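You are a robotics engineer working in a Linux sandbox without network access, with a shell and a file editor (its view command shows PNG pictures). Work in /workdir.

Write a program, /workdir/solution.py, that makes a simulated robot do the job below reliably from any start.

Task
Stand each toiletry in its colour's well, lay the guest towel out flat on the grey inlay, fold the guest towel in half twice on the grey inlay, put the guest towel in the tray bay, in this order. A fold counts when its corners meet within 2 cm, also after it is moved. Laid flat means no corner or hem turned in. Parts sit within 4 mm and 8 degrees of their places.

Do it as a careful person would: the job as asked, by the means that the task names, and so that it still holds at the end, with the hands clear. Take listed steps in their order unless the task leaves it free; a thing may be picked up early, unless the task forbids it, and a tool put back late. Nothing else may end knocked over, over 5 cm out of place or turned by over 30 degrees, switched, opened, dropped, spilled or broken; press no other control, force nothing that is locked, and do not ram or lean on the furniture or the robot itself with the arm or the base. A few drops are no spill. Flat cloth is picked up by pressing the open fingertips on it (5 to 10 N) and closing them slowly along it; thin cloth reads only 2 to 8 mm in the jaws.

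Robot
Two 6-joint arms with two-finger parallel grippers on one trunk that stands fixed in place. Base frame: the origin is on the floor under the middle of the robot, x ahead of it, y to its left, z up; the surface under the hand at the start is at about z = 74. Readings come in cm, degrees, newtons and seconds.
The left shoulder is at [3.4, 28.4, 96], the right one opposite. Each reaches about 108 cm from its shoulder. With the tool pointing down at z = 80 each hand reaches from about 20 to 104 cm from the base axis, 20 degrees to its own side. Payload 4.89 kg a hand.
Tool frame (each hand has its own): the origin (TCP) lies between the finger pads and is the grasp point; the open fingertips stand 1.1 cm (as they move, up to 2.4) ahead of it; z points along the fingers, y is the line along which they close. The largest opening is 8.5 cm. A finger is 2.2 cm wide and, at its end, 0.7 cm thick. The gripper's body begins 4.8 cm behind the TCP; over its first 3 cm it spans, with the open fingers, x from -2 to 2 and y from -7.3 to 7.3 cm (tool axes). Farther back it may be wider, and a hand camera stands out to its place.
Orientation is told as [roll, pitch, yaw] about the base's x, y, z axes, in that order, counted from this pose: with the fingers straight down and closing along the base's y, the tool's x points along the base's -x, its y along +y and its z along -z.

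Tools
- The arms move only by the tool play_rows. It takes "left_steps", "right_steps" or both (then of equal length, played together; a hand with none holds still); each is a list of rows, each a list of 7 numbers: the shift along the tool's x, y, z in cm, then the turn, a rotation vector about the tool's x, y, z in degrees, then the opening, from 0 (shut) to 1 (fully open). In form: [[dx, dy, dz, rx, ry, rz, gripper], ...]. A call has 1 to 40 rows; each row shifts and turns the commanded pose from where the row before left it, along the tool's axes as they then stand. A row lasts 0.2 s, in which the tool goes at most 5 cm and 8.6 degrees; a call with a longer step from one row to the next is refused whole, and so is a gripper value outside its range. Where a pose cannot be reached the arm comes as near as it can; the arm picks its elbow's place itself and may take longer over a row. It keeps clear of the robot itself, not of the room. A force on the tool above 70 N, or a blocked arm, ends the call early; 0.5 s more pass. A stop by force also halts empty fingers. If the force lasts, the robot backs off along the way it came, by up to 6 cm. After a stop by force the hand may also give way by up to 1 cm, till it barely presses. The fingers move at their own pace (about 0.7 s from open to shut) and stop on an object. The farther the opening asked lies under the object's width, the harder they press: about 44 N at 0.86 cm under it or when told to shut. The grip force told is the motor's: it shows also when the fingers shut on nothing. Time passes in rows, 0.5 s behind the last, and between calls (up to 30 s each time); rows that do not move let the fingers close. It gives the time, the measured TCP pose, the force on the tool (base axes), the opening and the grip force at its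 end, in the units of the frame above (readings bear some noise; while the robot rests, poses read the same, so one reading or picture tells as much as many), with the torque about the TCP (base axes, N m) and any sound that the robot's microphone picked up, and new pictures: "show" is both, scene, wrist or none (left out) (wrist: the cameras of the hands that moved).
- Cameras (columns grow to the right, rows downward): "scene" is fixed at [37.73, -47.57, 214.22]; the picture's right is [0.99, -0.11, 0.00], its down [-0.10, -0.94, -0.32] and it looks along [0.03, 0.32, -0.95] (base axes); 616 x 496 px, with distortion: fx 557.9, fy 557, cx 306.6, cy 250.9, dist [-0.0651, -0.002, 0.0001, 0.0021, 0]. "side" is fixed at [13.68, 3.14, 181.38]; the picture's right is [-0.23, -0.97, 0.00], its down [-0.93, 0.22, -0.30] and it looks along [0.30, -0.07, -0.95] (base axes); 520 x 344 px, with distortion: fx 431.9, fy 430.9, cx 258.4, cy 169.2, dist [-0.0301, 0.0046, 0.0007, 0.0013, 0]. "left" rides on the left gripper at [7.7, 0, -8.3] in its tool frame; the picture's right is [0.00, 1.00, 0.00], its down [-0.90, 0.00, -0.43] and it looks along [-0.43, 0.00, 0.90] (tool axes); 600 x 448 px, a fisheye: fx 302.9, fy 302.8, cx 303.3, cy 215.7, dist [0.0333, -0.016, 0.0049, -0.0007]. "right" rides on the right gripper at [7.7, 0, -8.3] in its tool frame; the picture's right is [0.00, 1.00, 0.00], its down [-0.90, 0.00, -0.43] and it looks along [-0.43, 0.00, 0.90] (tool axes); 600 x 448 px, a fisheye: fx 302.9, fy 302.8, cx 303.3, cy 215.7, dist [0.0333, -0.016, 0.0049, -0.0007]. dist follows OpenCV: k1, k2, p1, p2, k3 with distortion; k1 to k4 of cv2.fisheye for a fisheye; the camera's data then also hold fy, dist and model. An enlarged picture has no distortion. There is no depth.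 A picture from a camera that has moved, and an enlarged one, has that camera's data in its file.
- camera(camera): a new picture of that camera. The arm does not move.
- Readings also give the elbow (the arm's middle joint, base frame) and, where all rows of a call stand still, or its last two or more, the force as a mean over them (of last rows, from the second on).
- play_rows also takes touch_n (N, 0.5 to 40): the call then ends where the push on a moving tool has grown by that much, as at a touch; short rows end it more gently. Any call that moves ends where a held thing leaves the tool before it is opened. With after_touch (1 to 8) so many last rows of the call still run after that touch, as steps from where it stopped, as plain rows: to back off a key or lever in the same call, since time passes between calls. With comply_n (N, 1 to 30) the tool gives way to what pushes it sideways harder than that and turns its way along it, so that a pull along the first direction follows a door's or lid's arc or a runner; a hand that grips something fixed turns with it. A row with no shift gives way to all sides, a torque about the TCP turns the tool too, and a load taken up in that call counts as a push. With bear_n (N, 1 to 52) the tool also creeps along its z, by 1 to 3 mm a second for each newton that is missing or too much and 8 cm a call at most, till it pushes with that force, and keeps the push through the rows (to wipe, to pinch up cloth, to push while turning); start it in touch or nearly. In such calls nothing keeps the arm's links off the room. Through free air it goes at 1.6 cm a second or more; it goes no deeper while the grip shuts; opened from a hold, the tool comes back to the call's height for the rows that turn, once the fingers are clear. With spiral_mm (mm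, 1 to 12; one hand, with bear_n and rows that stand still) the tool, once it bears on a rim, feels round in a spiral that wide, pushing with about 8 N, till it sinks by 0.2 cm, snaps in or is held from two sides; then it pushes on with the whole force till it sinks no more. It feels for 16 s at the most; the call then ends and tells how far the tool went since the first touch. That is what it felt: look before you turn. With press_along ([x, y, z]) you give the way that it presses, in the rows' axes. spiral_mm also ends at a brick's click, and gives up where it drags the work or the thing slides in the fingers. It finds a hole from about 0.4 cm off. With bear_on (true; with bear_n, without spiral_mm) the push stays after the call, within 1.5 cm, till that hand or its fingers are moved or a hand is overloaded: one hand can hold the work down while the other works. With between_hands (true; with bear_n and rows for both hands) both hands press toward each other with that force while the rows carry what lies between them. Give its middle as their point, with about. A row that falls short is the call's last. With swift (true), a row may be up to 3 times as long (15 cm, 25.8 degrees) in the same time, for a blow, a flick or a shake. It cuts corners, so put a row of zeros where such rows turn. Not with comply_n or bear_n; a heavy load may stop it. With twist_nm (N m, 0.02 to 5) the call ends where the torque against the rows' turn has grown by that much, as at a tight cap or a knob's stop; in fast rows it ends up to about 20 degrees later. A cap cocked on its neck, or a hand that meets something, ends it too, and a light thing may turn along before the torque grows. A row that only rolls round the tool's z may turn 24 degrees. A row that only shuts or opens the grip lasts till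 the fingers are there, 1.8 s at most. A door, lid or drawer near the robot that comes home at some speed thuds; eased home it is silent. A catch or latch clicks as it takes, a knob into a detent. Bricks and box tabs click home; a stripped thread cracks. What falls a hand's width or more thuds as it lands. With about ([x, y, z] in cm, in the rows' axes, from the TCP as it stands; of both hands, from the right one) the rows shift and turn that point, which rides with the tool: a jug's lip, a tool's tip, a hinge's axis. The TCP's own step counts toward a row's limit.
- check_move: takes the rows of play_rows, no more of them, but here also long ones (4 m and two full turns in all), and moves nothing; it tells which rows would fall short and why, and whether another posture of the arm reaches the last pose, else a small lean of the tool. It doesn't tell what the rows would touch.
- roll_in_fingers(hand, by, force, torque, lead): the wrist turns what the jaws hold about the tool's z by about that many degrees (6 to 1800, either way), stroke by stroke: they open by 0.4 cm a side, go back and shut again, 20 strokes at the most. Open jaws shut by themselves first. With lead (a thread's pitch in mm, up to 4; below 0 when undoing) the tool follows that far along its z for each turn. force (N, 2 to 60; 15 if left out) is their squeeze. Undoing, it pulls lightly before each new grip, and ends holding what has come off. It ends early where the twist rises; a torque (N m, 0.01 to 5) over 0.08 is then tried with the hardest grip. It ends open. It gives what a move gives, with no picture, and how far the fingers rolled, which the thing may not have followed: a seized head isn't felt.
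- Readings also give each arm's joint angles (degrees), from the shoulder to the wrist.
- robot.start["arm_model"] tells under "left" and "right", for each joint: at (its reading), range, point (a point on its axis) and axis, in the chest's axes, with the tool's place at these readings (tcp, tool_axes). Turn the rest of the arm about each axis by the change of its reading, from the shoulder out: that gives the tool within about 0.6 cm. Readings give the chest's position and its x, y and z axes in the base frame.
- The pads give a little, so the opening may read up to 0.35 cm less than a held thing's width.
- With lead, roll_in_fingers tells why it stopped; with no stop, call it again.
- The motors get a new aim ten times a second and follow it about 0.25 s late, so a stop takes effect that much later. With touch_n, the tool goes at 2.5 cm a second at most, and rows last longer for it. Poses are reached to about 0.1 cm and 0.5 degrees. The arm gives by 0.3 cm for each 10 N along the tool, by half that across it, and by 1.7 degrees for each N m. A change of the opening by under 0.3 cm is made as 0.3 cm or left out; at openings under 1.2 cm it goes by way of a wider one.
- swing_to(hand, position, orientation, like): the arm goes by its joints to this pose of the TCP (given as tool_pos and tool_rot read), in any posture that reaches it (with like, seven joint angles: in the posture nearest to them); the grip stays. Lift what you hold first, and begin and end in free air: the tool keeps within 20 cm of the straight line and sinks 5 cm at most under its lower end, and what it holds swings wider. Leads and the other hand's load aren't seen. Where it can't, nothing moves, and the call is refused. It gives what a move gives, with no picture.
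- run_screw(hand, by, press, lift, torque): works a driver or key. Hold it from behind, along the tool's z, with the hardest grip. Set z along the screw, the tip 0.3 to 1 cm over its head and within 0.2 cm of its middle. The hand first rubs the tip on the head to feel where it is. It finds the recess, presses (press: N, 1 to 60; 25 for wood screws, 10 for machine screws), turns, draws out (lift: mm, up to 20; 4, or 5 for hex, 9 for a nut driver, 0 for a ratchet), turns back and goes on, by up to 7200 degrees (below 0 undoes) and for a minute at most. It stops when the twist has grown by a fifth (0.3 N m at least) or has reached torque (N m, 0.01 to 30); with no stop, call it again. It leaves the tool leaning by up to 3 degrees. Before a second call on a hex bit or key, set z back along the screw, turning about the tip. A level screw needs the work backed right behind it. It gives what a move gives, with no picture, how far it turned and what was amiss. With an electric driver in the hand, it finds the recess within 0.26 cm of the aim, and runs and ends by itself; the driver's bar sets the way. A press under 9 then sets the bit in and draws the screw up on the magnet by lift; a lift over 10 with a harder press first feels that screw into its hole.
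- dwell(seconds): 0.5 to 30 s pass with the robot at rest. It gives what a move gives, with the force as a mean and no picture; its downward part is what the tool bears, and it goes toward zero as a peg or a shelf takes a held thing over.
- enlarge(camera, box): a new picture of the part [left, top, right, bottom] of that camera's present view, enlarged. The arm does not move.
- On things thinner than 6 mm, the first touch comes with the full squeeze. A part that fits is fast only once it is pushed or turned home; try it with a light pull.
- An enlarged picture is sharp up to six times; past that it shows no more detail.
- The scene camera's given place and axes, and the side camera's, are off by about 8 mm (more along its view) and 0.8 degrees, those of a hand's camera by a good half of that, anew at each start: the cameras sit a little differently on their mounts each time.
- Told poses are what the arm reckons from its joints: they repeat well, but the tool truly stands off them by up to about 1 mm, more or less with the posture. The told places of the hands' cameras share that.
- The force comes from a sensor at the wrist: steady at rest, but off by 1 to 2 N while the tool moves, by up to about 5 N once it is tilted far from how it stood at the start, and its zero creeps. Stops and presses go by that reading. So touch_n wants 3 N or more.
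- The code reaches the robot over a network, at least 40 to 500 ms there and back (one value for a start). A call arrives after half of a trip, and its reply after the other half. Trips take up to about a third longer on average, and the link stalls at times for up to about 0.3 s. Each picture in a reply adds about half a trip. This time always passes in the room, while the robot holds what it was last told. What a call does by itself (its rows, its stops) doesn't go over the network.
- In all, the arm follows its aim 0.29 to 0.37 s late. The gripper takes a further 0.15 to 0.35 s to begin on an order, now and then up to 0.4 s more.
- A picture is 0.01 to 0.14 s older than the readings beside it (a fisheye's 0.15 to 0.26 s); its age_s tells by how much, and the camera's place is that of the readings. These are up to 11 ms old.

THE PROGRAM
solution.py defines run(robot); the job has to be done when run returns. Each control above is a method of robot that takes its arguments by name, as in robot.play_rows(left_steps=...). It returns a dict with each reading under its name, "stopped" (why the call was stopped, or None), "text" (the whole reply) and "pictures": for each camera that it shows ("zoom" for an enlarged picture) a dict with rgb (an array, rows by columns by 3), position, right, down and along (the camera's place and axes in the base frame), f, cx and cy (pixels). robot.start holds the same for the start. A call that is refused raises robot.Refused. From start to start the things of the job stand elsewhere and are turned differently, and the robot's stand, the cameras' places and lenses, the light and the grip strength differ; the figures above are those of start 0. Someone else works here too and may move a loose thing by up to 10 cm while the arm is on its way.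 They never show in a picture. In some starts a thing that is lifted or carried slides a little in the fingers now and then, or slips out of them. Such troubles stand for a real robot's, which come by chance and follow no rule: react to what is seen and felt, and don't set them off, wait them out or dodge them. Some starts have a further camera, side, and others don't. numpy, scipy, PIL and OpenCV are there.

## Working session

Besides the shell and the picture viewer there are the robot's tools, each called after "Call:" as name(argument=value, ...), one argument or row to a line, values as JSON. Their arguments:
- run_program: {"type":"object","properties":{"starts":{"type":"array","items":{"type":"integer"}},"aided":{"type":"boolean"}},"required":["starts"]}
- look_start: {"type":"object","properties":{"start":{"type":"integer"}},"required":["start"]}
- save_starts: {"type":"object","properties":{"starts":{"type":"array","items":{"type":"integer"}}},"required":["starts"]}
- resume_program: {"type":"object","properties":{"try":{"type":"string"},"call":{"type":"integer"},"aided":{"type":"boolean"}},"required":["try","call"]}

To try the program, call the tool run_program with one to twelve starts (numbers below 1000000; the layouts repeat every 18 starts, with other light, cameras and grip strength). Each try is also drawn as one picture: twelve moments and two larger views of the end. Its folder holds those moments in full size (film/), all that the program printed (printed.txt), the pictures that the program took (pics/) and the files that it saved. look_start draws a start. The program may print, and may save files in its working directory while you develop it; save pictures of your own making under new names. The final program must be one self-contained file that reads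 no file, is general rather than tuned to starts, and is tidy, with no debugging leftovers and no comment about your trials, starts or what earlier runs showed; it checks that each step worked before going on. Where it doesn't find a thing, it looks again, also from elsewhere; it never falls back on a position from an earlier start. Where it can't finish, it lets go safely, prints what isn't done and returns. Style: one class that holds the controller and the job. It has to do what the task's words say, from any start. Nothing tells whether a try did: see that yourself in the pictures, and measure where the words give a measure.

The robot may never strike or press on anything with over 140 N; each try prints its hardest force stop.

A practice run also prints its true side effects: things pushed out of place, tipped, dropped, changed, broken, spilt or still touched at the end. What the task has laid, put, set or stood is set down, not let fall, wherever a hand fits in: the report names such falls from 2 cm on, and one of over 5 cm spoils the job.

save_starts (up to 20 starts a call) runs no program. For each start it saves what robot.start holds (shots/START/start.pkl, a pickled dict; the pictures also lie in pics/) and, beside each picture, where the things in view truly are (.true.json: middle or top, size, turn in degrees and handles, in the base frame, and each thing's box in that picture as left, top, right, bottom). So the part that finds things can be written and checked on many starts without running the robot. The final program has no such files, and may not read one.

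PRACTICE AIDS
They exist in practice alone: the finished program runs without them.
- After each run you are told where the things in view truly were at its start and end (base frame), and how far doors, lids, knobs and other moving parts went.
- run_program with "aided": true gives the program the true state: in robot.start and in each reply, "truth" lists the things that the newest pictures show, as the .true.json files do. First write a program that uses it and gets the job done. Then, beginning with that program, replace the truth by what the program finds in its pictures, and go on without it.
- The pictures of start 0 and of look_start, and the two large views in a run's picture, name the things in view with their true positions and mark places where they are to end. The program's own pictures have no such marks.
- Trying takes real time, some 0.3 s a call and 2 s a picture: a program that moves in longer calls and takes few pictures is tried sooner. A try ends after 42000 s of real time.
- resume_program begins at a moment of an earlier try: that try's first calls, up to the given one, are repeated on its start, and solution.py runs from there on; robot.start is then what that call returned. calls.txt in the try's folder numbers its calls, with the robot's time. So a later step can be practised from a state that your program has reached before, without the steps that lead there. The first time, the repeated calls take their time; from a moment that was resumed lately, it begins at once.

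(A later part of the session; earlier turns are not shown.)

```bash
cd /workdir/dev; cat w_dev.py w_i.py; cat t_lay.py; python3 t_lay.py 046 | cut -c1-400
```

```text
import pickle, time, traceback, builtins, base64
np.set_printoptions(precision=2, suppress=True, linewidth=250)
def print(*a):
    with open('log.txt', 'a') as f: builtins.print(*a, file=f)
def f1(x, n=1): return ','.join(('%.*f' % (n, v)) for v in np.ravel(x))
NAMES={'green':'lip balm pot','yellow':'sun lotion flask','purple':'bath salts jar','pink':'hand cream flask','blue':'mouthwash flask','orange':'bath oil flask'}
MAXLAYS = 5
class Dev(Housekeeper):
    n = 0; T = {}; calls = 0; t0 = time.time(); fails = 0
    def where(self):
        return '>'.join([f.name for f in traceback.extract_stack()[:-2] if hasattr(Housekeeper, f.name) and f.name not in ('attempt', 'move', 'play') and f.lineno < Dev.where.__code__.co_firstlineno][-3:])
    def look(self, hand):
        r = self.robot.camera(camera=hand); p = r['pictures'][hand]; self.calls += 1
        for t in r.get('truth') or []: self.T[t['name']] = t
        self.n += 1
        pickle.dump(dict(hand=hand, pic={k: x for k, x in p.items() if k != 'rgb'}, png=cv2.imencode('.png', p['rgb'])[1], reading={k: x for k, x in self.reading.items() if k != 'pictures'}, origin=self.origin, mount=self.mount_error, grey=self.grey, truth=r.get('truth'), arm=self.robot.start['arm_model'], where=self.where(),
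                         state=dict(tray=self.tray, seated=self.seated), board=np.packbits(self.board)), open('v%03d.pkl' % self.n, 'wb'))
        tw = [t for t in r.get('truth') or [] if t['name'] == 'guest towel']
        print('  #%d V%d' % (self.calls, self.n), hand, self.where())
        if tw and len(self.seated) == 6: self.true_towel(tw[0])
        return self.view_of(hand, p)
    def true_towel(self, t, tag=''):
        C = np.array(t['own_corners']) - self.origin; s = 'TRUE %s %s top %.1f open %s' % (tag, ' | '.join(f1(c) for c in C), t['top_z'] - 74, t['lies_open'])
        if s != getattr(self, 'lasts', ''): print(s, {k: x for k, x in t.items() if k not in ('name', 'centre', 'top_z', 'own_corners', 'lies_open', 'corners', 'box')} or '')
        self.lasts = s; return C
    def scene(self, tag=''):
        r = self.robot.camera(camera='scene'); self.calls += 1; self.n += 1
        cv2.imwrite('s%03d.png' % self.n, r['pictures']['scene']['rgb'][..., ::-1]); print('  #%d S%d' % (self.calls, self.n), tag)
        tw = [t for t in r.get('truth') or [] if t['name'] == 'guest towel']
        if tw: return self.true_towel(tw[0], tag)
    def play(self, rows, **o):
        s = super().play(rows, **o); self.calls += (len(next(iter(rows.values()))) + 39) // 40
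        print('  #%d t%.0f' % (self.calls, self.reading['t']), self.where(), *['%s %s/%s F%s w%.2f/%.0f' % (h[0].upper(), f1(self.pose(h)[0]), f1(self.coordinates(h, *self.pose(h))[3:], 0), f1(self.force(h), 0), self.width(h), self.reading[h + '_finger_force']) for h in rows], (s or '')[:90], *[l for l in self.reading['text'].splitlines() if 'sound' in l or 'spiral' in l or 'felt' in l or 'heard' in l or 'short' in l or 'reach' in l])
        return s
    def err(self, b):
        t = self.T.get(NAMES[b.name])
        return '' if not t else 'err %s tilt %s/%.0f' % (f1(b.foot + b.axis * TOILETRIES[b.name].height / 2 + self.origin - t['centre'], 2), t.get('tilt'), np.degrees(np.arccos(min(b.axis[2], 1))))
    def survey(self):
        super().survey()
        print('SURVEY tray', self.tray, sorted(self.seated), *['%s %s' % (n, self.err(b)) for n, b in self.bottles.items() if n not in self.seated], 'real %.0f' % (time.time() - self.t0))
    def take(self, plan, *a):
        print('TAKE', plan.hand, plan.bottle, '->', plan.goal.foot, plan.goal.axis, 'cost %.1f' % plan.cost, plan.slack)
        super().take(plan, *a); print('TOOK', self.err(self.carried(plan.hand)))
    def allow_for_slide(self, hand):
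        a = self.held[hand].foot; super().allow_for_slide(hand); print('SLIDE', self.held[hand].foot - a, self.err(self.carried(hand)))
    def let_go(self, hand):
        b = self.carried(hand); print('LETGO', b.name, b.foot, 'well', b.foot - self.well(b.name)); super().let_go(hand)
    def towel_corners(self):
        c = super().towel_corners(); print('SEEN area %.0f' % (self.towel.sum() * CELL ** 2), ' | '.join('%s %.0f f%.1f s%.1f' % (f1(k.tip), bearing(k.inward), k.flaw, k.short_hem_right) for k in c)); return c
    def squared(self, *a):
        q = super().squared(*a); O = self.outline(); W = rectangle([0, 0], 1)
        tips = O[np.argmax(O @ W.T, axis=0)] + .16 * W; shape = map_polygon(tips)
        print('SQUARED', q is not None, 'sides', f1(span(tips, np.roll(tips, -1, axis=0))), 'out %.1f in %.1f' % (distance_from(shape)[self.towel].max(), distance_from(~shape)[~self.towel].max())); return q
    def release(self, *a):
        if len(self.seated) == 6: print('TIPS', *[f1(self.fingertips(k)) for k in HANDS])
        super().release(*a)
    lays = 0
    def lay_out(self, c):
        self.lays += 1; assert self.lays <= MAXLAYS; super().lay_out(c)
    def tension(self):
        t = super().tension(); print('TENSION %.1f at %.1f' % (t, span(self.pose('left')[0], self.pose('right')[0]))); return t
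    def attempt(self, step, *a, **o):
        ok = super().attempt(step, *a, **o)
        if not ok: self.fails += 1; print('FAILED', step.__name__)
        return ok
def run(robot):
    h = Dev(robot); ok = None
    if STATE and robot.start['t'] > 1:
        if 'left_tool_pos' not in robot.start: raise SystemExit('resume at a move')
        import zlib
        _, call, d = min(((abs(t - robot.start['t']) + 5 * span(robot.start[{'L': 'left', 'R': 'right'}[k] + '_tool_pos'] - d['origin'], p), c, d) for d in pickle.loads(zlib.decompress(base64.b64decode(STATE))) for c, t, k, p in d['moves']), key=lambda x: x[0])
        robot.start['arm_model'] = d['arm']; d['call'] = call; h.source = d['run']; print('RESUMED', d['run'], call, _)
        h.origin, h.mount_error, h.grey, h.tray = d['origin'], d['mount'], d['grey'], d['state']['tray']
        if 'board' in d: h.board = np.unpackbits(d['board'])[:h.board.size].reshape(MAP_SHAPE) > 0
        h.seated = set(TOILETRIES); h.bottles = {n: Bottle(n, h.well(n), UP) for n in h.seated}; h.calls = d['call']
        h.opening = {k: 0 if h.reading[k + '_finger_force'] > 5 else min(h.width(k), OPEN) for k in HANDS}
    try: ok = main(h)
    except Exception: print(traceback.format_exc()); builtins.print(traceback.format_exc()[-200:])
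    builtins.print(ok, 'fails', h.fails, 'real %.0f' % (time.time() - h.t0))
import json, sys
MAXLAYS = 999
LIMIT = 8000
def true(h, tag):
    C = h.scene(tag)
    if C is None and h.T: C = np.array(h.T['guest towel']['own_corners']) - h.origin
    h.D['n_' + tag] = h.n
    if C is not None: h.D[tag] = C.round(2).tolist()
    return C
def L(x): return np.round(x, 2).tolist()
require0 = require
def require(c, text):
    if text and text.startswith('the corners'):
        fr = sys._getframe(1); v = fr.f_locals; h = v['self']; D = h.D; name = fr.f_code.co_name
        if name == 'fold_once': true(h, 'one'); D.update(misses=L(v['overshoots']), quad1=L(v['half']), ok1=bool(c))
        elif name == 'fold_again': true(h, 'two'); D.update(est2=L(v['corners']), quad2=L(v['quad']), lag2=L(v['lag']), ok2=bool(c))
        else: true(h, 'bay'); D.update(gap=L(h.corner_gap), over=L(v['overhangs']), quad3=L(h.outermost() - h.tray[:2]), ok3=bool(c))
    require0(c, text)
def fold_once(h, flat, limit):
    D = h.D; D['t1'] = h.reading['t']; D['lays'] = h.lays - D['lays0']; C = true(h, 'flat'); D['quad0'] = L(flat)
    if C is not None: D['order'] = [int(np.argmin(span(C[:, :2], flat[i]))) for i in (NEAR_LEFT, NEAR_RIGHT, FAR_RIGHT, FAR_LEFT)]
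    return Housekeeper.fold_once(h, flat, limit)
def fold_over(h, fold, *a):
    h.tag = str(fold.lie.layers); h.D['w' + h.tag] = [h.width(k) for k in HANDS]; Housekeeper.fold_over(h, fold, *a)
def take_crease(h, q):
    r = Housekeeper.take_crease(h, q); h.tag = '3'; h.D['w3'] = h.width('right'); true(h, 'pinch3'); return r
def release(h, *a):
    if getattr(h, 'tag', None):
        k, h.tag = h.tag, None; h.D['tips' + k] = [L(h.fingertips(j)) for j in HANDS]; h.D['wend' + k] = [h.width(j) for j in HANDS]
    Housekeeper.release(h, *a)
def lay_out(h, c):
    h.lays += 1; assert time.time() - h.t0 < LIMIT; Housekeeper.lay_out(h, c)
def see_to_towel(h, limit):
    h.D = dict(t0=h.reading['t'], lays0=h.lays, limit=limit, lean=FIRST_FOLD.leans[0]); h.tag = None
    try: Housekeeper.see_to_towel(h, limit)
    except Exception as e:
        h.odd = getattr(h, 'odd', 0) + ('corners' not in str(e)); assert h.odd < 2, e; raise
    finally: print('DATA', json.dumps(h.D))
for m in (fold_once, fold_over, take_crease, release, lay_out, see_to_towel): setattr(Dev, m.__name__, m)
def main(h):
    h.seated = set(); h.bottles = {}; h.opening = dict.fromkeys(HANDS, OPEN); undone = h.work(); print('WORK', undone, h.reading['t'])
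    return undone, 'gap %.1f' % h.corner_gap
import glob,re,sys,json,collections
cnt=collections.Counter()
for r in sorted(glob.glob(f'/workdir/runs/{sys.argv[1]}_*')):
    s='';cur=''
    for l in open(r+'/log.txt'):
        if 'unfold>trail_out' in l: cur+='t'
        elif l.startswith('lay_out:'): cur+='!'+{'corner to take':'N','opposite':'O','left the tool':'L','good hold':'H','pinched':'P','in sight':'S','short':'F','reach':'R'}.get(next((k for k in ('corner to take','opposite','left the tool','good hold','pinched','in sight','short','reach') if k in l),''),'?'); cnt[l[9:45] if 'row' not in l else l[-80:-45]]+=1
        elif 'spread_towel>lay_out>pinch' in l: cur+='r'
        elif l.startswith('SQUARED') and cur: s+=cur.replace('tt','T')+' '; cur=''
        elif l.startswith('DATA'): D=json.loads(l[5:]); s+='[%d] '%(D.get('t1',D['t0'])-D['t0'])
    print(r.split('start')[-1],s)
print(cnt)
109 [137] [306] [277] [343] !O [0] 
110 [139] !O [425] !N r !N r !H r r r [0] r [0] 
111 [132] !S !L !N [545] 
112 [138] 
113 [147] 
114 !N r [483] [290] [405] 
115 [172] 
116 r [171] 
117 [142] !O !N !N [676] 
50 r [187] 
Counter({'the towel shows no corner to take\n': 6, "the towel's opposite corners were no": 3, 'the right hand has no good hold of t': 1, 'the towel is not in sight\n': 1, 'hand): the held thing left the tool': 1})
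```

```bash
cd /workdir; for s in 109 110; do echo == $s; grep -n -E '^(SQUARED|see_to_towel|lay_out|DATA|FAILED|pinch)' runs/046_start$s/log.txt | cut -c1-330; done
```

```text
== 109
281:SQUARED False sides 30.4,13.5,22.2,4.6 out 5.7 in 0.7
348:SQUARED True sides 29.8,44.5,29.7,44.9 out 0.8 in 0.8
364:SQUARED True sides 30.0,20.2,29.8,22.2 out 0.6 in 0.8
366:DATA {"t0": 504.9, "lays0": 0, "limit": 1.7, "lean": 6, "t1": 642.5, "lays": 1, "n_flat": 78, "quad0": [[-18.29, -21.35], [11.46, -22.77], [14.23, 21.6], [-15.42, 23.42]], "w1": [0.31, 0.39], "tips1": [[-15.3, 21.24, 1.21], [11.7, 19.03, 1.24]], "wend1": [0.31, 0.39], "n_one": 85, "misses": [1.1, 0.45], "quad1": [[-17.55, 2.
367:see_to_towel: the corners do not meet after the first fold
368:FAILED see_to_towel
379:SQUARED False sides 30.0,21.7,29.9,20.9 out 0.6 in 0.6
542:SQUARED True sides 29.7,44.2,30.0,44.8 out 0.6 in 0.6
558:SQUARED False sides 29.9,22.0,29.4,22.0 out 1.0 in 0.8
559:DATA {"t0": 679.9, "lays0": 1, "limit": 1.7, "lean": 6, "t1": 986.5, "lays": 1, "n_flat": 105, "quad0": [[-16.29, -19.95], [13.36, -21.47], [16.03, 22.61], [-13.86, 24.77]], "w1": [0.35, 0.35], "tips1": [[-13.77, 22.33, 1.05], [13.29, 20.24, 1.26]], "wend1": [0.35, 0.31]}
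560:see_to_towel: the towel does not lie square on the inlay
561:FAILED see_to_towel
572:SQUARED False sides 30.2,21.8,29.5,22.9 out 0.4 in 1.0
714:SQUARED True sides 29.7,44.3,29.6,44.7 out 0.8 in 0.8
730:SQUARED True sides 29.8,19.5,30.4,22.4 out 0.6 in 1.6
746:SQUARED True sides 14.1,22.3,15.9,22.5 out 0.8 in 0.4
764:SQUARED True sides 20.9,15.3,21.4,14.2 out 0.4 in 0.4
766:DATA {"t0": 1022.7, "lays0": 2, "limit": 1.75, "lean": 6, "t1": 1300.3, "lays": 1, "n_flat": 131, "quad0": [[-18.28, -20.99], [11.41, -21.62], [12.81, 22.62], [-16.81, 23.67]], "w1": [0.39, 0.35], "tips1": [[-16.66, 20.98, 1.45], [10.33, 20.26, 1.38]], "wend1": [0.39, 0.35], "n_one": 138, "misses": [0.76, 0.6], "quad1": [[-1
767:see_to_towel: the corners have parted on the way to the bay
768:FAILED see_to_towel
779:SQUARED False sides 20.7,16.0,21.2,14.7 out 0.8 in 0.4
960:SQUARED True sides 29.3,44.0,29.2,44.5 out 1.0 in 0.8
976:SQUARED True sides 29.9,20.1,30.2,20.2 out 1.2 in 0.2
992:SQUARED True sides 14.6,22.3,16.1,21.9 out 0.6 in 0.4
994:DATA {"t0": 1436.0, "lays0": 3, "limit": 1.8, "lean": 6, "t1": 1779.0, "lays": 1, "n_flat": 173, "quad0": [[-17.23, -23.61], [12.07, -23.96], [13.04, 20.0], [-16.2, 20.88]], "w1": [0.35, 0.39], "tips1": [[-16.1, 18.51, 1.24], [10.72, 17.29, 1.21]], "wend1": [0.35, 0.39], "n_one": 180, "misses": [0.84, 0.4], "quad1": [[-17.77
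995:see_to_towel: the corners do not meet after the second fold
996:FAILED see_to_towel
1007:SQUARED False sides 15.1,22.7,16.2,23.1 out 0.4 in 0.2
1156:lay_out: the towel's opposite corners were not found
1157:FAILED lay_out
1175:SQUARED False sides 17.3,25.6,12.7,15.1 out 3.2 in 2.8
1177:DATA {"t0": 1853.8, "lays0": 4, "limit": 1.85, "lean": 6}
== 110
76:FAILED advance_a_toiletry
112:FAILED advance_a_toiletry
352:SQUARED False sides 25.9,13.6,23.7,6.6 out 5.2 in 0.8
437:SQUARED True sides 29.9,44.1,29.5,44.3 out 0.6 in 0.6
453:SQUARED True sides 30.0,21.2,30.3,20.9 out 0.4 in 0.2
469:SQUARED True sides 14.6,22.2,15.6,22.0 out 0.4 in 0.4
471:DATA {"t0": 580.9, "lays0": 0, "limit": 1.7, "lean": 6, "t1": 720.6, "lays": 1, "n_flat": 92, "quad0": [[-16.63, -22.81], [13.24, -22.6], [13.29, 21.55], [-16.19, 21.44]], "w1": [0.43, 0.43], "tips1": [[-15.93, 18.74, 1.26], [11.42, 18.7, 1.16]], "wend1": [0.43, 0.43], "n_one": 99, "misses": [0.4, 0.18], "quad1": [[-16.95, 0
472:see_to_towel: the corners do not meet after the second fold
473:FAILED see_to_towel
484:SQUARED False sides 15.2,23.3,16.1,22.9 out 0.4 in 0.2
636:lay_out: the towel's opposite corners were not found
637:FAILED lay_out
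655:SQUARED False sides 5.5,30.9,16.1,37.1 out 7.2 in 2.2
725:SQUARED True sides 29.2,44.2,29.4,44.7 out 0.8 in 0.6
741:SQUARED True sides 29.9,22.0,30.3,22.0 out 0.6 in 0.2
757:SQUARED True sides 14.9,21.3,15.0,21.7 out 1.2 in 0.6
775:SQUARED True sides 20.1,15.4,20.4,14.1 out 0.6 in 0.2
777:DATA {"t0": 794.0, "lays0": 1, "limit": 1.7, "lean": 6, "t1": 1219.4, "lays": 2, "n_flat": 136, "quad0": [[-16.65, -24.99], [12.5, -23.58], [11.47, 20.57], [-17.96, 19.67]], "w1": [0.4, 0.49], "tips1": [[-17.75, 17.07, 1.37], [8.99, 17.61, 1.29]], "wend1": [0.4, 0.49], "n_one": 143, "misses": [0.44, 0.39], "quad1": [[-18.2, 
778:see_to_towel: the corners have parted on the way to the bay
779:FAILED see_to_towel
790:SQUARED False sides 20.0,16.0,21.3,14.8 out 0.6 in 1.2
856:lay_out: the towel shows no corner to take
857:FAILED lay_out
870:SQUARED False sides 7.4,44.0,6.3,44.3 out 8.8 in 1.4
906:SQUARED False sides 3.3,47.9,20.1,41.2 out 5.2 in 1.6
957:lay_out: the towel shows no corner to take
958:FAILED lay_out
971:SQUARED False sides 29.3,48.5,8.6,44.3 out 3.0 in 1.4
1101:SQUARED False sides 5.5,42.8,17.6,41.2 out 7.0 in 2.8
1143:SQUARED False sides 26.4,48.4,28.8,22.3 out 2.6 in 5.3
1184:lay_out: the right hand has no good hold of the towel
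1185:FAILED lay_out
1204:SQUARED False sides 11.4,26.0,18.5,30.8 out 5.8 in 0.8
1277:SQUARED False sides 26.7,43.4,5.6,39.6 out 0.6 in 4.1
1362:SQUARED False sides 6.7,42.2,27.4,38.3 out 0.8 in 4.8
1407:SQUARED False sides 7.5,42.3,26.7,38.7 out 0.8 in 4.7
1446:SQUARED False sides 7.8,43.6,26.9,38.6 out 1.0 in 5.1
1488:SQUARED False sides 8.5,44.1,26.8,35.1 out 2.2 in 6.1
1520:DATA {"t0": 1334.7, "lays0": 3, "limit": 1.75, "lean": 6}
1521:see_to_towel: the towel does not come to lie flat
1522:FAILED see_to_towel
1533:SQUARED False sides 8.9,44.2,27.4,36.1 out 1.0 in 6.0
1621:SQUARED False sides 9.7,44.0,26.9,37.0 out 1.0 in 5.6
1623:DATA {"t0": 2395.4, "lays0": 15, "limit": 1.8, "lean": 6}
```

```bash
cd /workdir; sed -n 1277,1460p runs/046_start110/log.txt | grep -v -E 'TENSION|tension|stretch' | cut -c1-260 | head -120; cat dev/tv.py
```

```text
SQUARED False sides 26.7,43.4,5.6,39.6 out 0.6 in 4.1
SEEN area 580 -13.5,-14.0 10 f1.1 s0.9 | 11.4,-22.5 124 f0.9 s-0.7 | 12.2,20.7 -133 f2.7 s0.9 | -2.5,3.4 7 f3.5 s-0.9
  #996 t2078 unfold>stand_aside>travel R -3.9,-33.0,26.1/0,-0,0 F-1,-1,1 w8.51/0 
  #997 t2081 unfold>pinch>travel L 11.6,20.0,3.9/-9,8,-43 F0,-1,2 w3.96/0 
  #998 t2086 lay_out>unfold>pinch L 10.3,18.5,2.8/-9,8,-43 F2,0,10 w0.82/12 
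  #999 t2092 unfold>take_end>trail_out L -5.9,-7.3,55.6/-21,-12,-3 F-0,-1,-1 w0.63/6 
  #1000 t2096 unfold>take_end>trail_out L -6.0,26.0,31.0/0,0,-33 F0,-1,0 w0.56/5 
  #1001 t2101 take_end>look_from>travel R -6.0,-1.0,19.9/-5,0,90 F-1,-1,1 w8.51/0 
  #1002 V221 right unfold>take_end>look_from
  #1003 t2103 take_corner>look_from>travel R -6.1,-1.0,20.0/-5,0,90 F-0,-0,2 w8.51/0 
  #1004 V222 right take_end>take_corner>look_from
SEEN area 751 -1.3,-6.0 97 f0.6 s-0.9 | 7.4,7.3 -171 f2.8 s0.0 | 9.4,36.9 -129 f0.8 s0.0 | -12.3,36.0 -59 f1.0 s0.0
  #1005 t2107 take_corner>pinch>travel R -0.7,-4.4,3.7/5,6,50 F0,-1,2 w3.89/0 
  #1006 t2112 take_end>take_corner>pinch R -2.1,-3.1,3.0/5,6,50 F2,-3,10 w1.09/21 
  #1021 t2133 lay_out>unfold>drag_over_edge L -27.0,21.8,14.5/0,-0,-33 F0,-1,0 w0.56/5 R -27.0,-23.7,14.4/0,0,90 F-1,-1,0 w0.49/23 
  #1022 t2138 lay_out>unfold>drag_over_edge L 12.0,21.7,3.4/-0,0,-33 F-0,-2,4 w0.43/23 R 12.0,-23.6,3.5/0,0,90 F-0,-0,2 w0.53/24 
  #1023 t2140 unfold>release>grip L 12.0,21.8,3.3/-0,0,-33 F1,-1,0 w3.96/0 
  #1024 t2142 lay_out>unfold>release L 12.0,21.8,10.3/-0,0,-33 F1,-0,0 w3.96/0 
  #1025 t2145 take_corner>look_from>travel L -3.0,10.0,20.0/0,10,-0 F0,-1,2 w8.51/0 
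  #1026 V223 left unfold>take_corner>look_from
SEEN area 696 -6.6,-15.8 20 f0.3 s0.9 | 13.0,-25.8 118 f1.8 s0.0 | 13.2,-2.5 121 f0.7 s-0.9 | 14.1,22.7 -119 f1.0 s0.9 | -9.9,12.3 -20 f0.3 s-0.9
  #1027 t2150 take_corner>pinch>travel L -9.0,11.0,3.9/4,-10,-67 F1,-1,-0 w3.96/0 
  #1028 t2155 unfold>take_corner>pinch L -7.0,11.8,2.6/4,-10,-68 F-2,-3,10 w0.33/24 
  #1047 t2180 spread_towel>lay_out>drag_over_edge L -27.0,20.9,19.5/0,0,-87 F1,-3,0 w0.26/24 R -27.0,-22.8,19.4/0,-0,90 F-1,2,1 w0.53/23 
  #1048 t2184 spread_towel>lay_out>drag_over_edge L 10.0,20.9,3.5/-0,-0,-86 F0,-3,0 w0.26/24 R 10.0,-22.8,3.4/0,0,90 F-1,2,2 w0.53/24 
  #1049 t2187 lay_out>release>grip L 10.0,21.0,3.4/-0,-0,-86 F0,-1,0 w2.84/0 R 10.0,-22.9,3.3/0,0,90 F-0,-1,2 w2.77/0 
  #1050 t2189 spread_towel>lay_out>release L 14.0,21.0,10.4/-0,-0,-86 F1,-1,0 w2.84/0 R 14.0,-23.0,10.3/0,0,90 F-1,-1,1 w2.77/0 
  #1051 t2193 inspect_towel>look_from>travel L -9.0,10.7,24.0/18,0,-90 F2,-0,0 w8.51/0 R 9.4,-25.5,24.0/-18,0,90 F-2,0,1 w8.51/0 
  #1052 V224 left spread_towel>inspect_towel>look_from
  #1053 V225 right spread_towel>inspect_towel>look_from
  #1054 t2196 inspect_towel>look_from>travel L 9.4,23.0,23.9/18,-0,-90 F1,-1,0 w8.51/0 R 5.4,-13.0,24.0/-18,-0,90 F-2,0,2 w8.51/0 
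  #1055 V226 left spread_towel>inspect_towel>look_from
  #1056 V227 right spread_towel>inspect_towel>look_from
  #1057 t2200 inspect_towel>look_from>travel L -14.0,23.0,24.1/18,0,-90 F1,-1,1 w8.51/0 R -14.0,-25.6,23.9/-18,-0,90 F-2,1,2 w8.51/0 
  #1058 V228 left spread_towel>inspect_towel>look_from
  #1059 V229 right spread_towel>inspect_towel>look_from
SEEN area 588 -14.4,9.6 -11 f1.7 s-0.9 | -1.3,-8.6 -4 f10.9 s1.0 | 5.1,-22.8 39 f2.0 s0.1 | 11.3,-24.9 121 f0.7 s-0.5 | 11.7,18.0 -128 f0.7 s0.9
SQUARED False sides 6.7,42.2,27.4,38.3 out 0.8 in 4.8
SEEN area 588 -14.4,9.6 -11 f1.7 s-0.9 | -1.3,-8.6 -4 f10.9 s1.0 | 5.1,-22.8 39 f2.0 s0.1 | 11.3,-24.9 121 f0.7 s-0.5 | 11.7,18.0 -128 f0.7 s0.9
  #1060 t2205 lay_out>pinch>travel L 11.5,16.5,4.0/-3,11,-75 F0,-1,2 w3.89/0 R 11.2,-23.2,3.8/3,11,72 F-0,-0,2 w3.89/0 
  #1061 t2210 spread_towel>lay_out>pinch L 9.5,15.9,2.6/-3,11,-75 F2,1,10 w0.73/9 R 9.2,-22.6,3.0/4,11,72 F2,-2,10 w0.69/7 
  #1080 t2235 spread_towel>lay_out>drag_over_edge L -27.0,20.4,19.3/-0,-0,-77 F1,-3,0 w0.33/24 R -27.0,-22.4,19.3/0,-0,78 F-0,1,1 w0.63/7 
  #1081 t2239 spread_towel>lay_out>drag_over_edge L 10.0,20.4,3.5/0,-0,-78 F-0,-2,0 w0.33/24 R 10.1,-22.4,3.6/-0,0,78 F-1,2,2 w0.63/7 
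  #1082 t2241 lay_out>release>grip L 10.1,20.4,3.5/0,-0,-78 F0,-1,0 w2.81/0 R 10.1,-22.4,3.6/0,-0,78 F-1,-1,1 w2.84/0 
  #1083 t2243 spread_towel>lay_out>release L 14.1,20.4,10.5/0,-0,-78 F0,-1,0 w2.81/0 R 14.1,-22.4,10.6/0,-0,78 F-1,-1,1 w2.84/0 
  #1084 t2247 inspect_towel>look_from>travel L -8.9,10.7,24.1/18,0,-90 F2,-1,0 w8.51/0 R 9.3,-25.6,24.0/-18,-0,90 F-2,0,1 w8.51/0 
  #1085 V230 left spread_towel>inspect_towel>look_from
  #1086 V231 right spread_towel>inspect_towel>look_from
  #1087 t2250 inspect_towel>look_from>travel L 9.4,23.0,24.0/18,-0,-90 F1,-1,0 w8.51/0 R 5.4,-13.0,24.0/-18,-0,90 F-2,0,2 w8.51/0 
  #1088 V232 left spread_towel>inspect_towel>look_from
  #1089 V233 right spread_towel>inspect_towel>look_from
  #1090 t2254 inspect_towel>look_from>travel L -14.0,23.0,24.0/18,-0,-90 F1,-1,0 w8.51/0 R -14.0,-25.5,24.0/-18,0,90 F-2,0,2 w8.51/0 
  #1091 V234 left spread_towel>inspect_towel>look_from
  #1092 V235 right spread_towel>inspect_towel>look_from
SEEN area 590 -13.7,10.8 -15 f1.6 s-0.9 | -1.3,-8.3 -4 f5.6 s1.0 | 5.4,-22.5 40 f1.8 s0.2 | 12.2,-23.8 129 f0.3 s-0.6 | 12.0,18.8 -128 f1.0 s1.0
SQUARED False sides 7.5,42.3,26.7,38.7 out 0.8 in 4.7
SEEN area 590 -13.7,10.8 -15 f1.6 s-0.9 | -1.3,-8.3 -4 f5.6 s1.0 | 5.4,-22.5 40 f1.8 s0.2 | 12.2,-23.8 129 f0.3 s-0.6 | 12.0,18.8 -128 f1.0 s1.0
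  #1093 t2259 lay_out>pinch>travel L 11.4,17.0,3.7/-2,7,-75 F0,-0,2 w3.93/0 R 11.9,-22.2,3.9/2,11,80 F-0,-1,2 w3.93/0 
  #1094 t2264 spread_towel>lay_out>pinch L 9.6,16.4,2.9/-2,7,-75 F3,-1,11 w0.69/20 R 9.9,-21.9,2.8/2,11,80 F1,-0,9 w1.12/24 
  #1109 t2284 spread_towel>lay_out>drag_over_edge L -27.0,20.0,19.4/-0,0,-72 F1,-3,0 w0.63/18 R -27.1,-22.2,19.5/-0,0,85 F-1,2,1 w1.06/22 
  #1110 t2288 spread_towel>lay_out>drag_over_edge L 10.1,20.1,3.6/-0,-0,-72 F0,-3,0 w0.63/19 R 10.0,-22.1,3.4/-0,0,85 F-2,2,3 w1.06/22 
  #1111 t2290 lay_out>release>grip L 10.2,20.1,3.6/-0,-0,-72 F0,-0,0 w2.84/0 R 10.1,-22.2,3.4/0,0,85 F-1,-1,1 w2.84/0 
  #1112 t2292 spread_towel>lay_out>release L 14.1,20.1,10.6/-0,-0,-72 F0,-0,0 w2.84/0 R 14.0,-22.2,10.4/0,0,85 F-1,-1,1 w2.84/0 
  #1113 t2297 inspect_towel>look_from>travel L -9.0,10.7,24.0/18,0,-90 F2,-1,0 w8.51/0 R 9.3,-25.5,24.0/-18,-0,90 F-2,0,2 w8.51/0 
  #1114 V236 left spread_towel>inspect_towel>look_from
  #1115 V237 right spread_towel>inspect_towel>look_from
  #1116 t2300 inspect_towel>look_from>travel L 9.5,23.0,24.0/18,0,-90 F1,-0,0 w8.51/0 R 5.4,-13.0,24.0/-18,-0,90 F-2,0,2 w8.51/0 
  #1117 V238 left spread_towel>inspect_towel>look_from
  #1118 V239 right spread_towel>inspect_towel>look_from
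  #1119 t2304 inspect_towel>look_from>travel L -14.0,23.0,24.0/18,0,-90 F2,-1,1 w8.51/0 R -14.0,-25.6,24.0/-18,0,90 F-2,0,2 w8.51/0 
  #1120 V240 left spread_towel>inspect_towel>look_from
  #1121 V241 right spread_towel>inspect_towel>look_from
SEEN area 603 -13.2,13.5 -26 f0.7 s-0.9 | -0.6,-6.7 -4 f8.6 s1.0 | 4.9,-21.4 32 f1.0 s0.0 | 11.9,-23.0 124 f0.6 s-0.7 | 13.0,20.6 -130 f1.2 s0.9
SQUARED False sides 7.8,43.6,26.9,38.6 out 1.0 in 5.1
SEEN area 603 -13.2,13.5 -26 f0.7 s-0.9 | -0.6,-6.7 -4 f8.6 s1.0 | 4.9,-21.4 32 f1.0 s0.0 | 11.9,-23.0 124 f0.6 s-0.7 | 13.0,20.6 -130 f1.2 s0.9
  #1122 t2308 lay_out>pinch>travel L 12.5,19.9,3.9/-9,8,-40 F0,-0,1 w3.96/0 R 11.7,-21.4,4.0/3,11,77 F-0,-0,2 w3.93/0 
  #1123 t2313 spread_towel>lay_out>pinch L 11.2,18.3,2.8/-9,8,-40 F2,2,10 w0.82/11 R 9.7,-20.9,2.9/3,11,77 F2,1,11 w0.69/7 
"""top views: tv.py cols scale RUN:ids[:h] ..."""
from off import *
def tv(run,ids,height=.5,box=(-27,27,-32,32),draw=True):
    h,vs=load(run,ids); h.see_towel(vs,height); rgb,seen=h.top_view(vs,height); im=bgr(rgb*seen[...,None])
    a,b=np.int32(to_cells([[box[0],box[2]],[box[1],box[3]]])); im=cv2.resize(im[a[0]:b[0],a[1]:b[1]],None,fx=2,fy=2)
    px=lambda p:tuple(np.int32((to_cells(p)-a)*2+1)[::-1].tolist())
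    if draw:
      try:
        for c in h.towel_corners(): cv2.line(im,px(c.tip),px(c.tip+2.5*c.inward),(0,160,0) if c.flaw<1 else (255,0,0),2)
        for p in h.outline()[::3]: cv2.circle(im,px(p),0,(0,0,0))
      except RuntimeError: pass
    t=[t for t in vs[-1].truth or [] if t['name']=='guest towel']
    if t:
        for c in t[0]['own_corners']: cv2.circle(im,px(c-h.origin),4,(0,0,0),1)
    return im
if __name__=='__main__':
    ims=[];lab=[]
    for a in sys.argv[3:]:
        p=a.split(':'); ims.append(tv(glob.glob('/workdir/runs/'+p[0].replace('_','_start')+('' if '_' in p[0] else '_*'))[0],[int(i) for i in p[1].split(',')],*map(float,p[2:3]),*([tuple(map(float,p[3].split(',')))] if len(p)>3 else []))); lab.append(':'.join(p[:2]))
    mont(ims,int(sys.argv[1]),'/workdir/view/a.jpg',float(sys.argv[2]),lab)
```

```bash
cd /workdir/dev; grep -E ' V[0-9]+ ' ../runs/046_start110/log.txt | awk '{print $2,$3,$4}' | sed -n '150,260p' | grep -v inspect | tr '\n' ';'; python3 tv.py 4 0.65 046_110:215,216,217,218,219,220 046_110:222 046_110:223 046_110:224,225,226,227,228,229 046_110:230,231,232,233,234,235 046_110:236,237,238,239,240,241 046_110:242,243,244,245,246,247  046_110:248,249,250,251,252,253
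```

```text
V163 left unfold>take_end>look_from;V164 left take_end>take_corner>look_from;V165 right unfold>take_corner>look_from;V178 right unfold>take_end>look_from;V179 right take_end>take_corner>look_from;V180 left unfold>take_corner>look_from;V187 right unfold>take_end>look_from;V188 right take_end>take_corner>look_from;V189 left unfold>take_end>look_from;V190 left take_end>take_corner>look_from;V191 left unfold>take_corner>look_from;V204 right unfold>take_end>look_from;V205 right take_end>take_corner>look_from;V212 right unfold>take_end>look_from;V213 right take_end>take_corner>look_from;V214 right unfold>take_corner>look_from;V221 right unfold>take_end>look_from;V222 right take_end>take_corner>look_from;V223 left unfold>take_corner>look_from;V254 left unfold>take_end>look_from;V255 left take_end>take_corner>look_from;V256 left unfold>take_corner>look_from;
```

View /workdir/view/a.jpg

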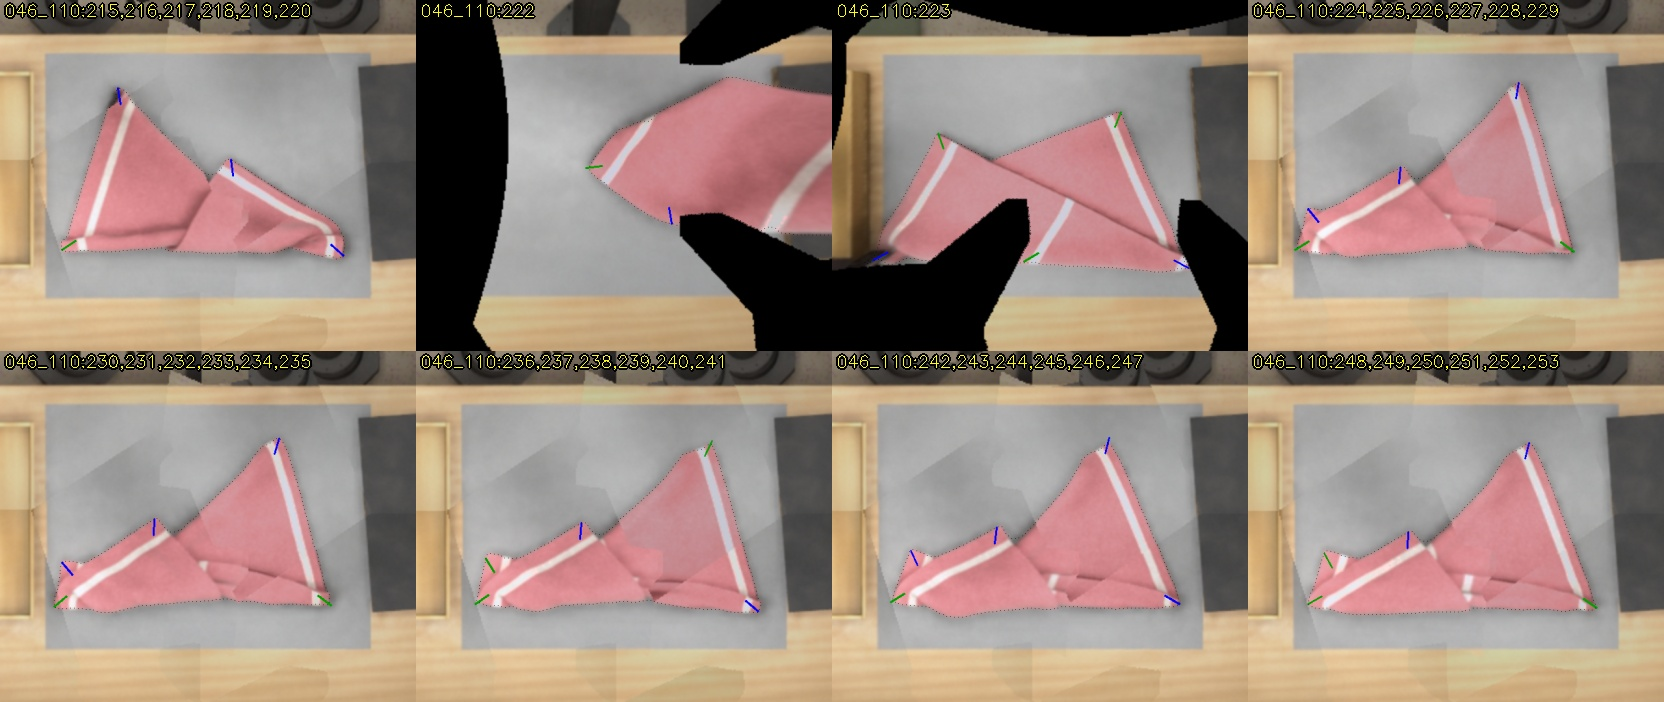

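```bash
cd /workdir/dev; grep -E ' V[0-9]+ ' ../runs/046_start110/log.txt | awk '{print $2,$3,$4}' | sed -n '125,215p' | awk '{printf "%s %s %s; ", $1, substr($2,1,1), ($3 ~ /inspect/ ? "I" : $3)}'; echo; python3 tv.py 4 0.65 046_110:130,131,132,133,134,135 046_110:157,158,159,160,161,162:2:-27,27,-60,4 046_110:164 046_110:165 046_110:166,167,168,169,170,171 046_110:172,173,174,175,176,177 046_110:179 046_110:180 046_110:181,182,183,184,185,186 046_110:188 046_110:190 046_110:191
```

```text
V128 r take_end>take_corner>look_from; V129 r unfold>take_corner>look_from; V130 l I; V131 r I; V132 l I; V133 r I; V134 l I; V135 r I; V137 l I; V138 r I; V139 l I; V140 r I; V141 l I; V142 r I; V144 l I; V145 r I; V146 l I; V147 r I; V148 l I; V149 r I; V151 r stow>look_at_tray>look_from; V153 r see_to_towel>gap_in_bay>look_from; V154 r see_to_towel>gap_in_bay>look_from; V155 r see_to_towel>gap_in_bay>look_from; V157 l I; V158 r I; V159 l I; V160 r I; V161 l I; V162 r I; V163 l unfold>take_end>look_from; V164 l take_end>take_corner>look_from; V165 r unfold>take_corner>look_from; V166 l I; V167 r I; V168 l I; V169 r I; V170 l I; V171 r I; V172 l I; V173 r I; V174 l I; V175 r I; V176 l I; V177 r I; V178 r unfold>take_end>look_from; V179 r take_end>take_corner>look_from; V180 l unfold>take_corner>look_from; V181 l I; V182 r I; V183 l I; V184 r I; V185 l I; V186 r I; V187 r unfold>take_end>look_from; V188 r take_end>take_corner>look_from; V189 l unfold>take_end>look_from; V190 l take_end>take_corner>look_from; V191 l unfold>take_corner>look_from; V192 l I; V193 r I; V194 l I; V195 r I; V196 l I; V197 r I; V198 l I; V199 r I; V200 l I; V201 r I; V202 l I; V203 r I; V204 r unfold>take_end>look_from; V205 r take_end>take_corner>look_from; V206 l I; V207 r I; V208 l I; V209 r I; V210 l I;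 V211 r I; V212 r unfold>take_end>look_from; V213 r take_end>take_corner>look_from; V214 r unfold>take_corner>look_from; V215 l I; V216 r I; V217 l I; V218 r I; V219 l I; V220 r I; V221 r unfold>take_end>look_from; V222 r take_end>take_corner>look_from; V223 l unfold>take_corner>look_from; 
```

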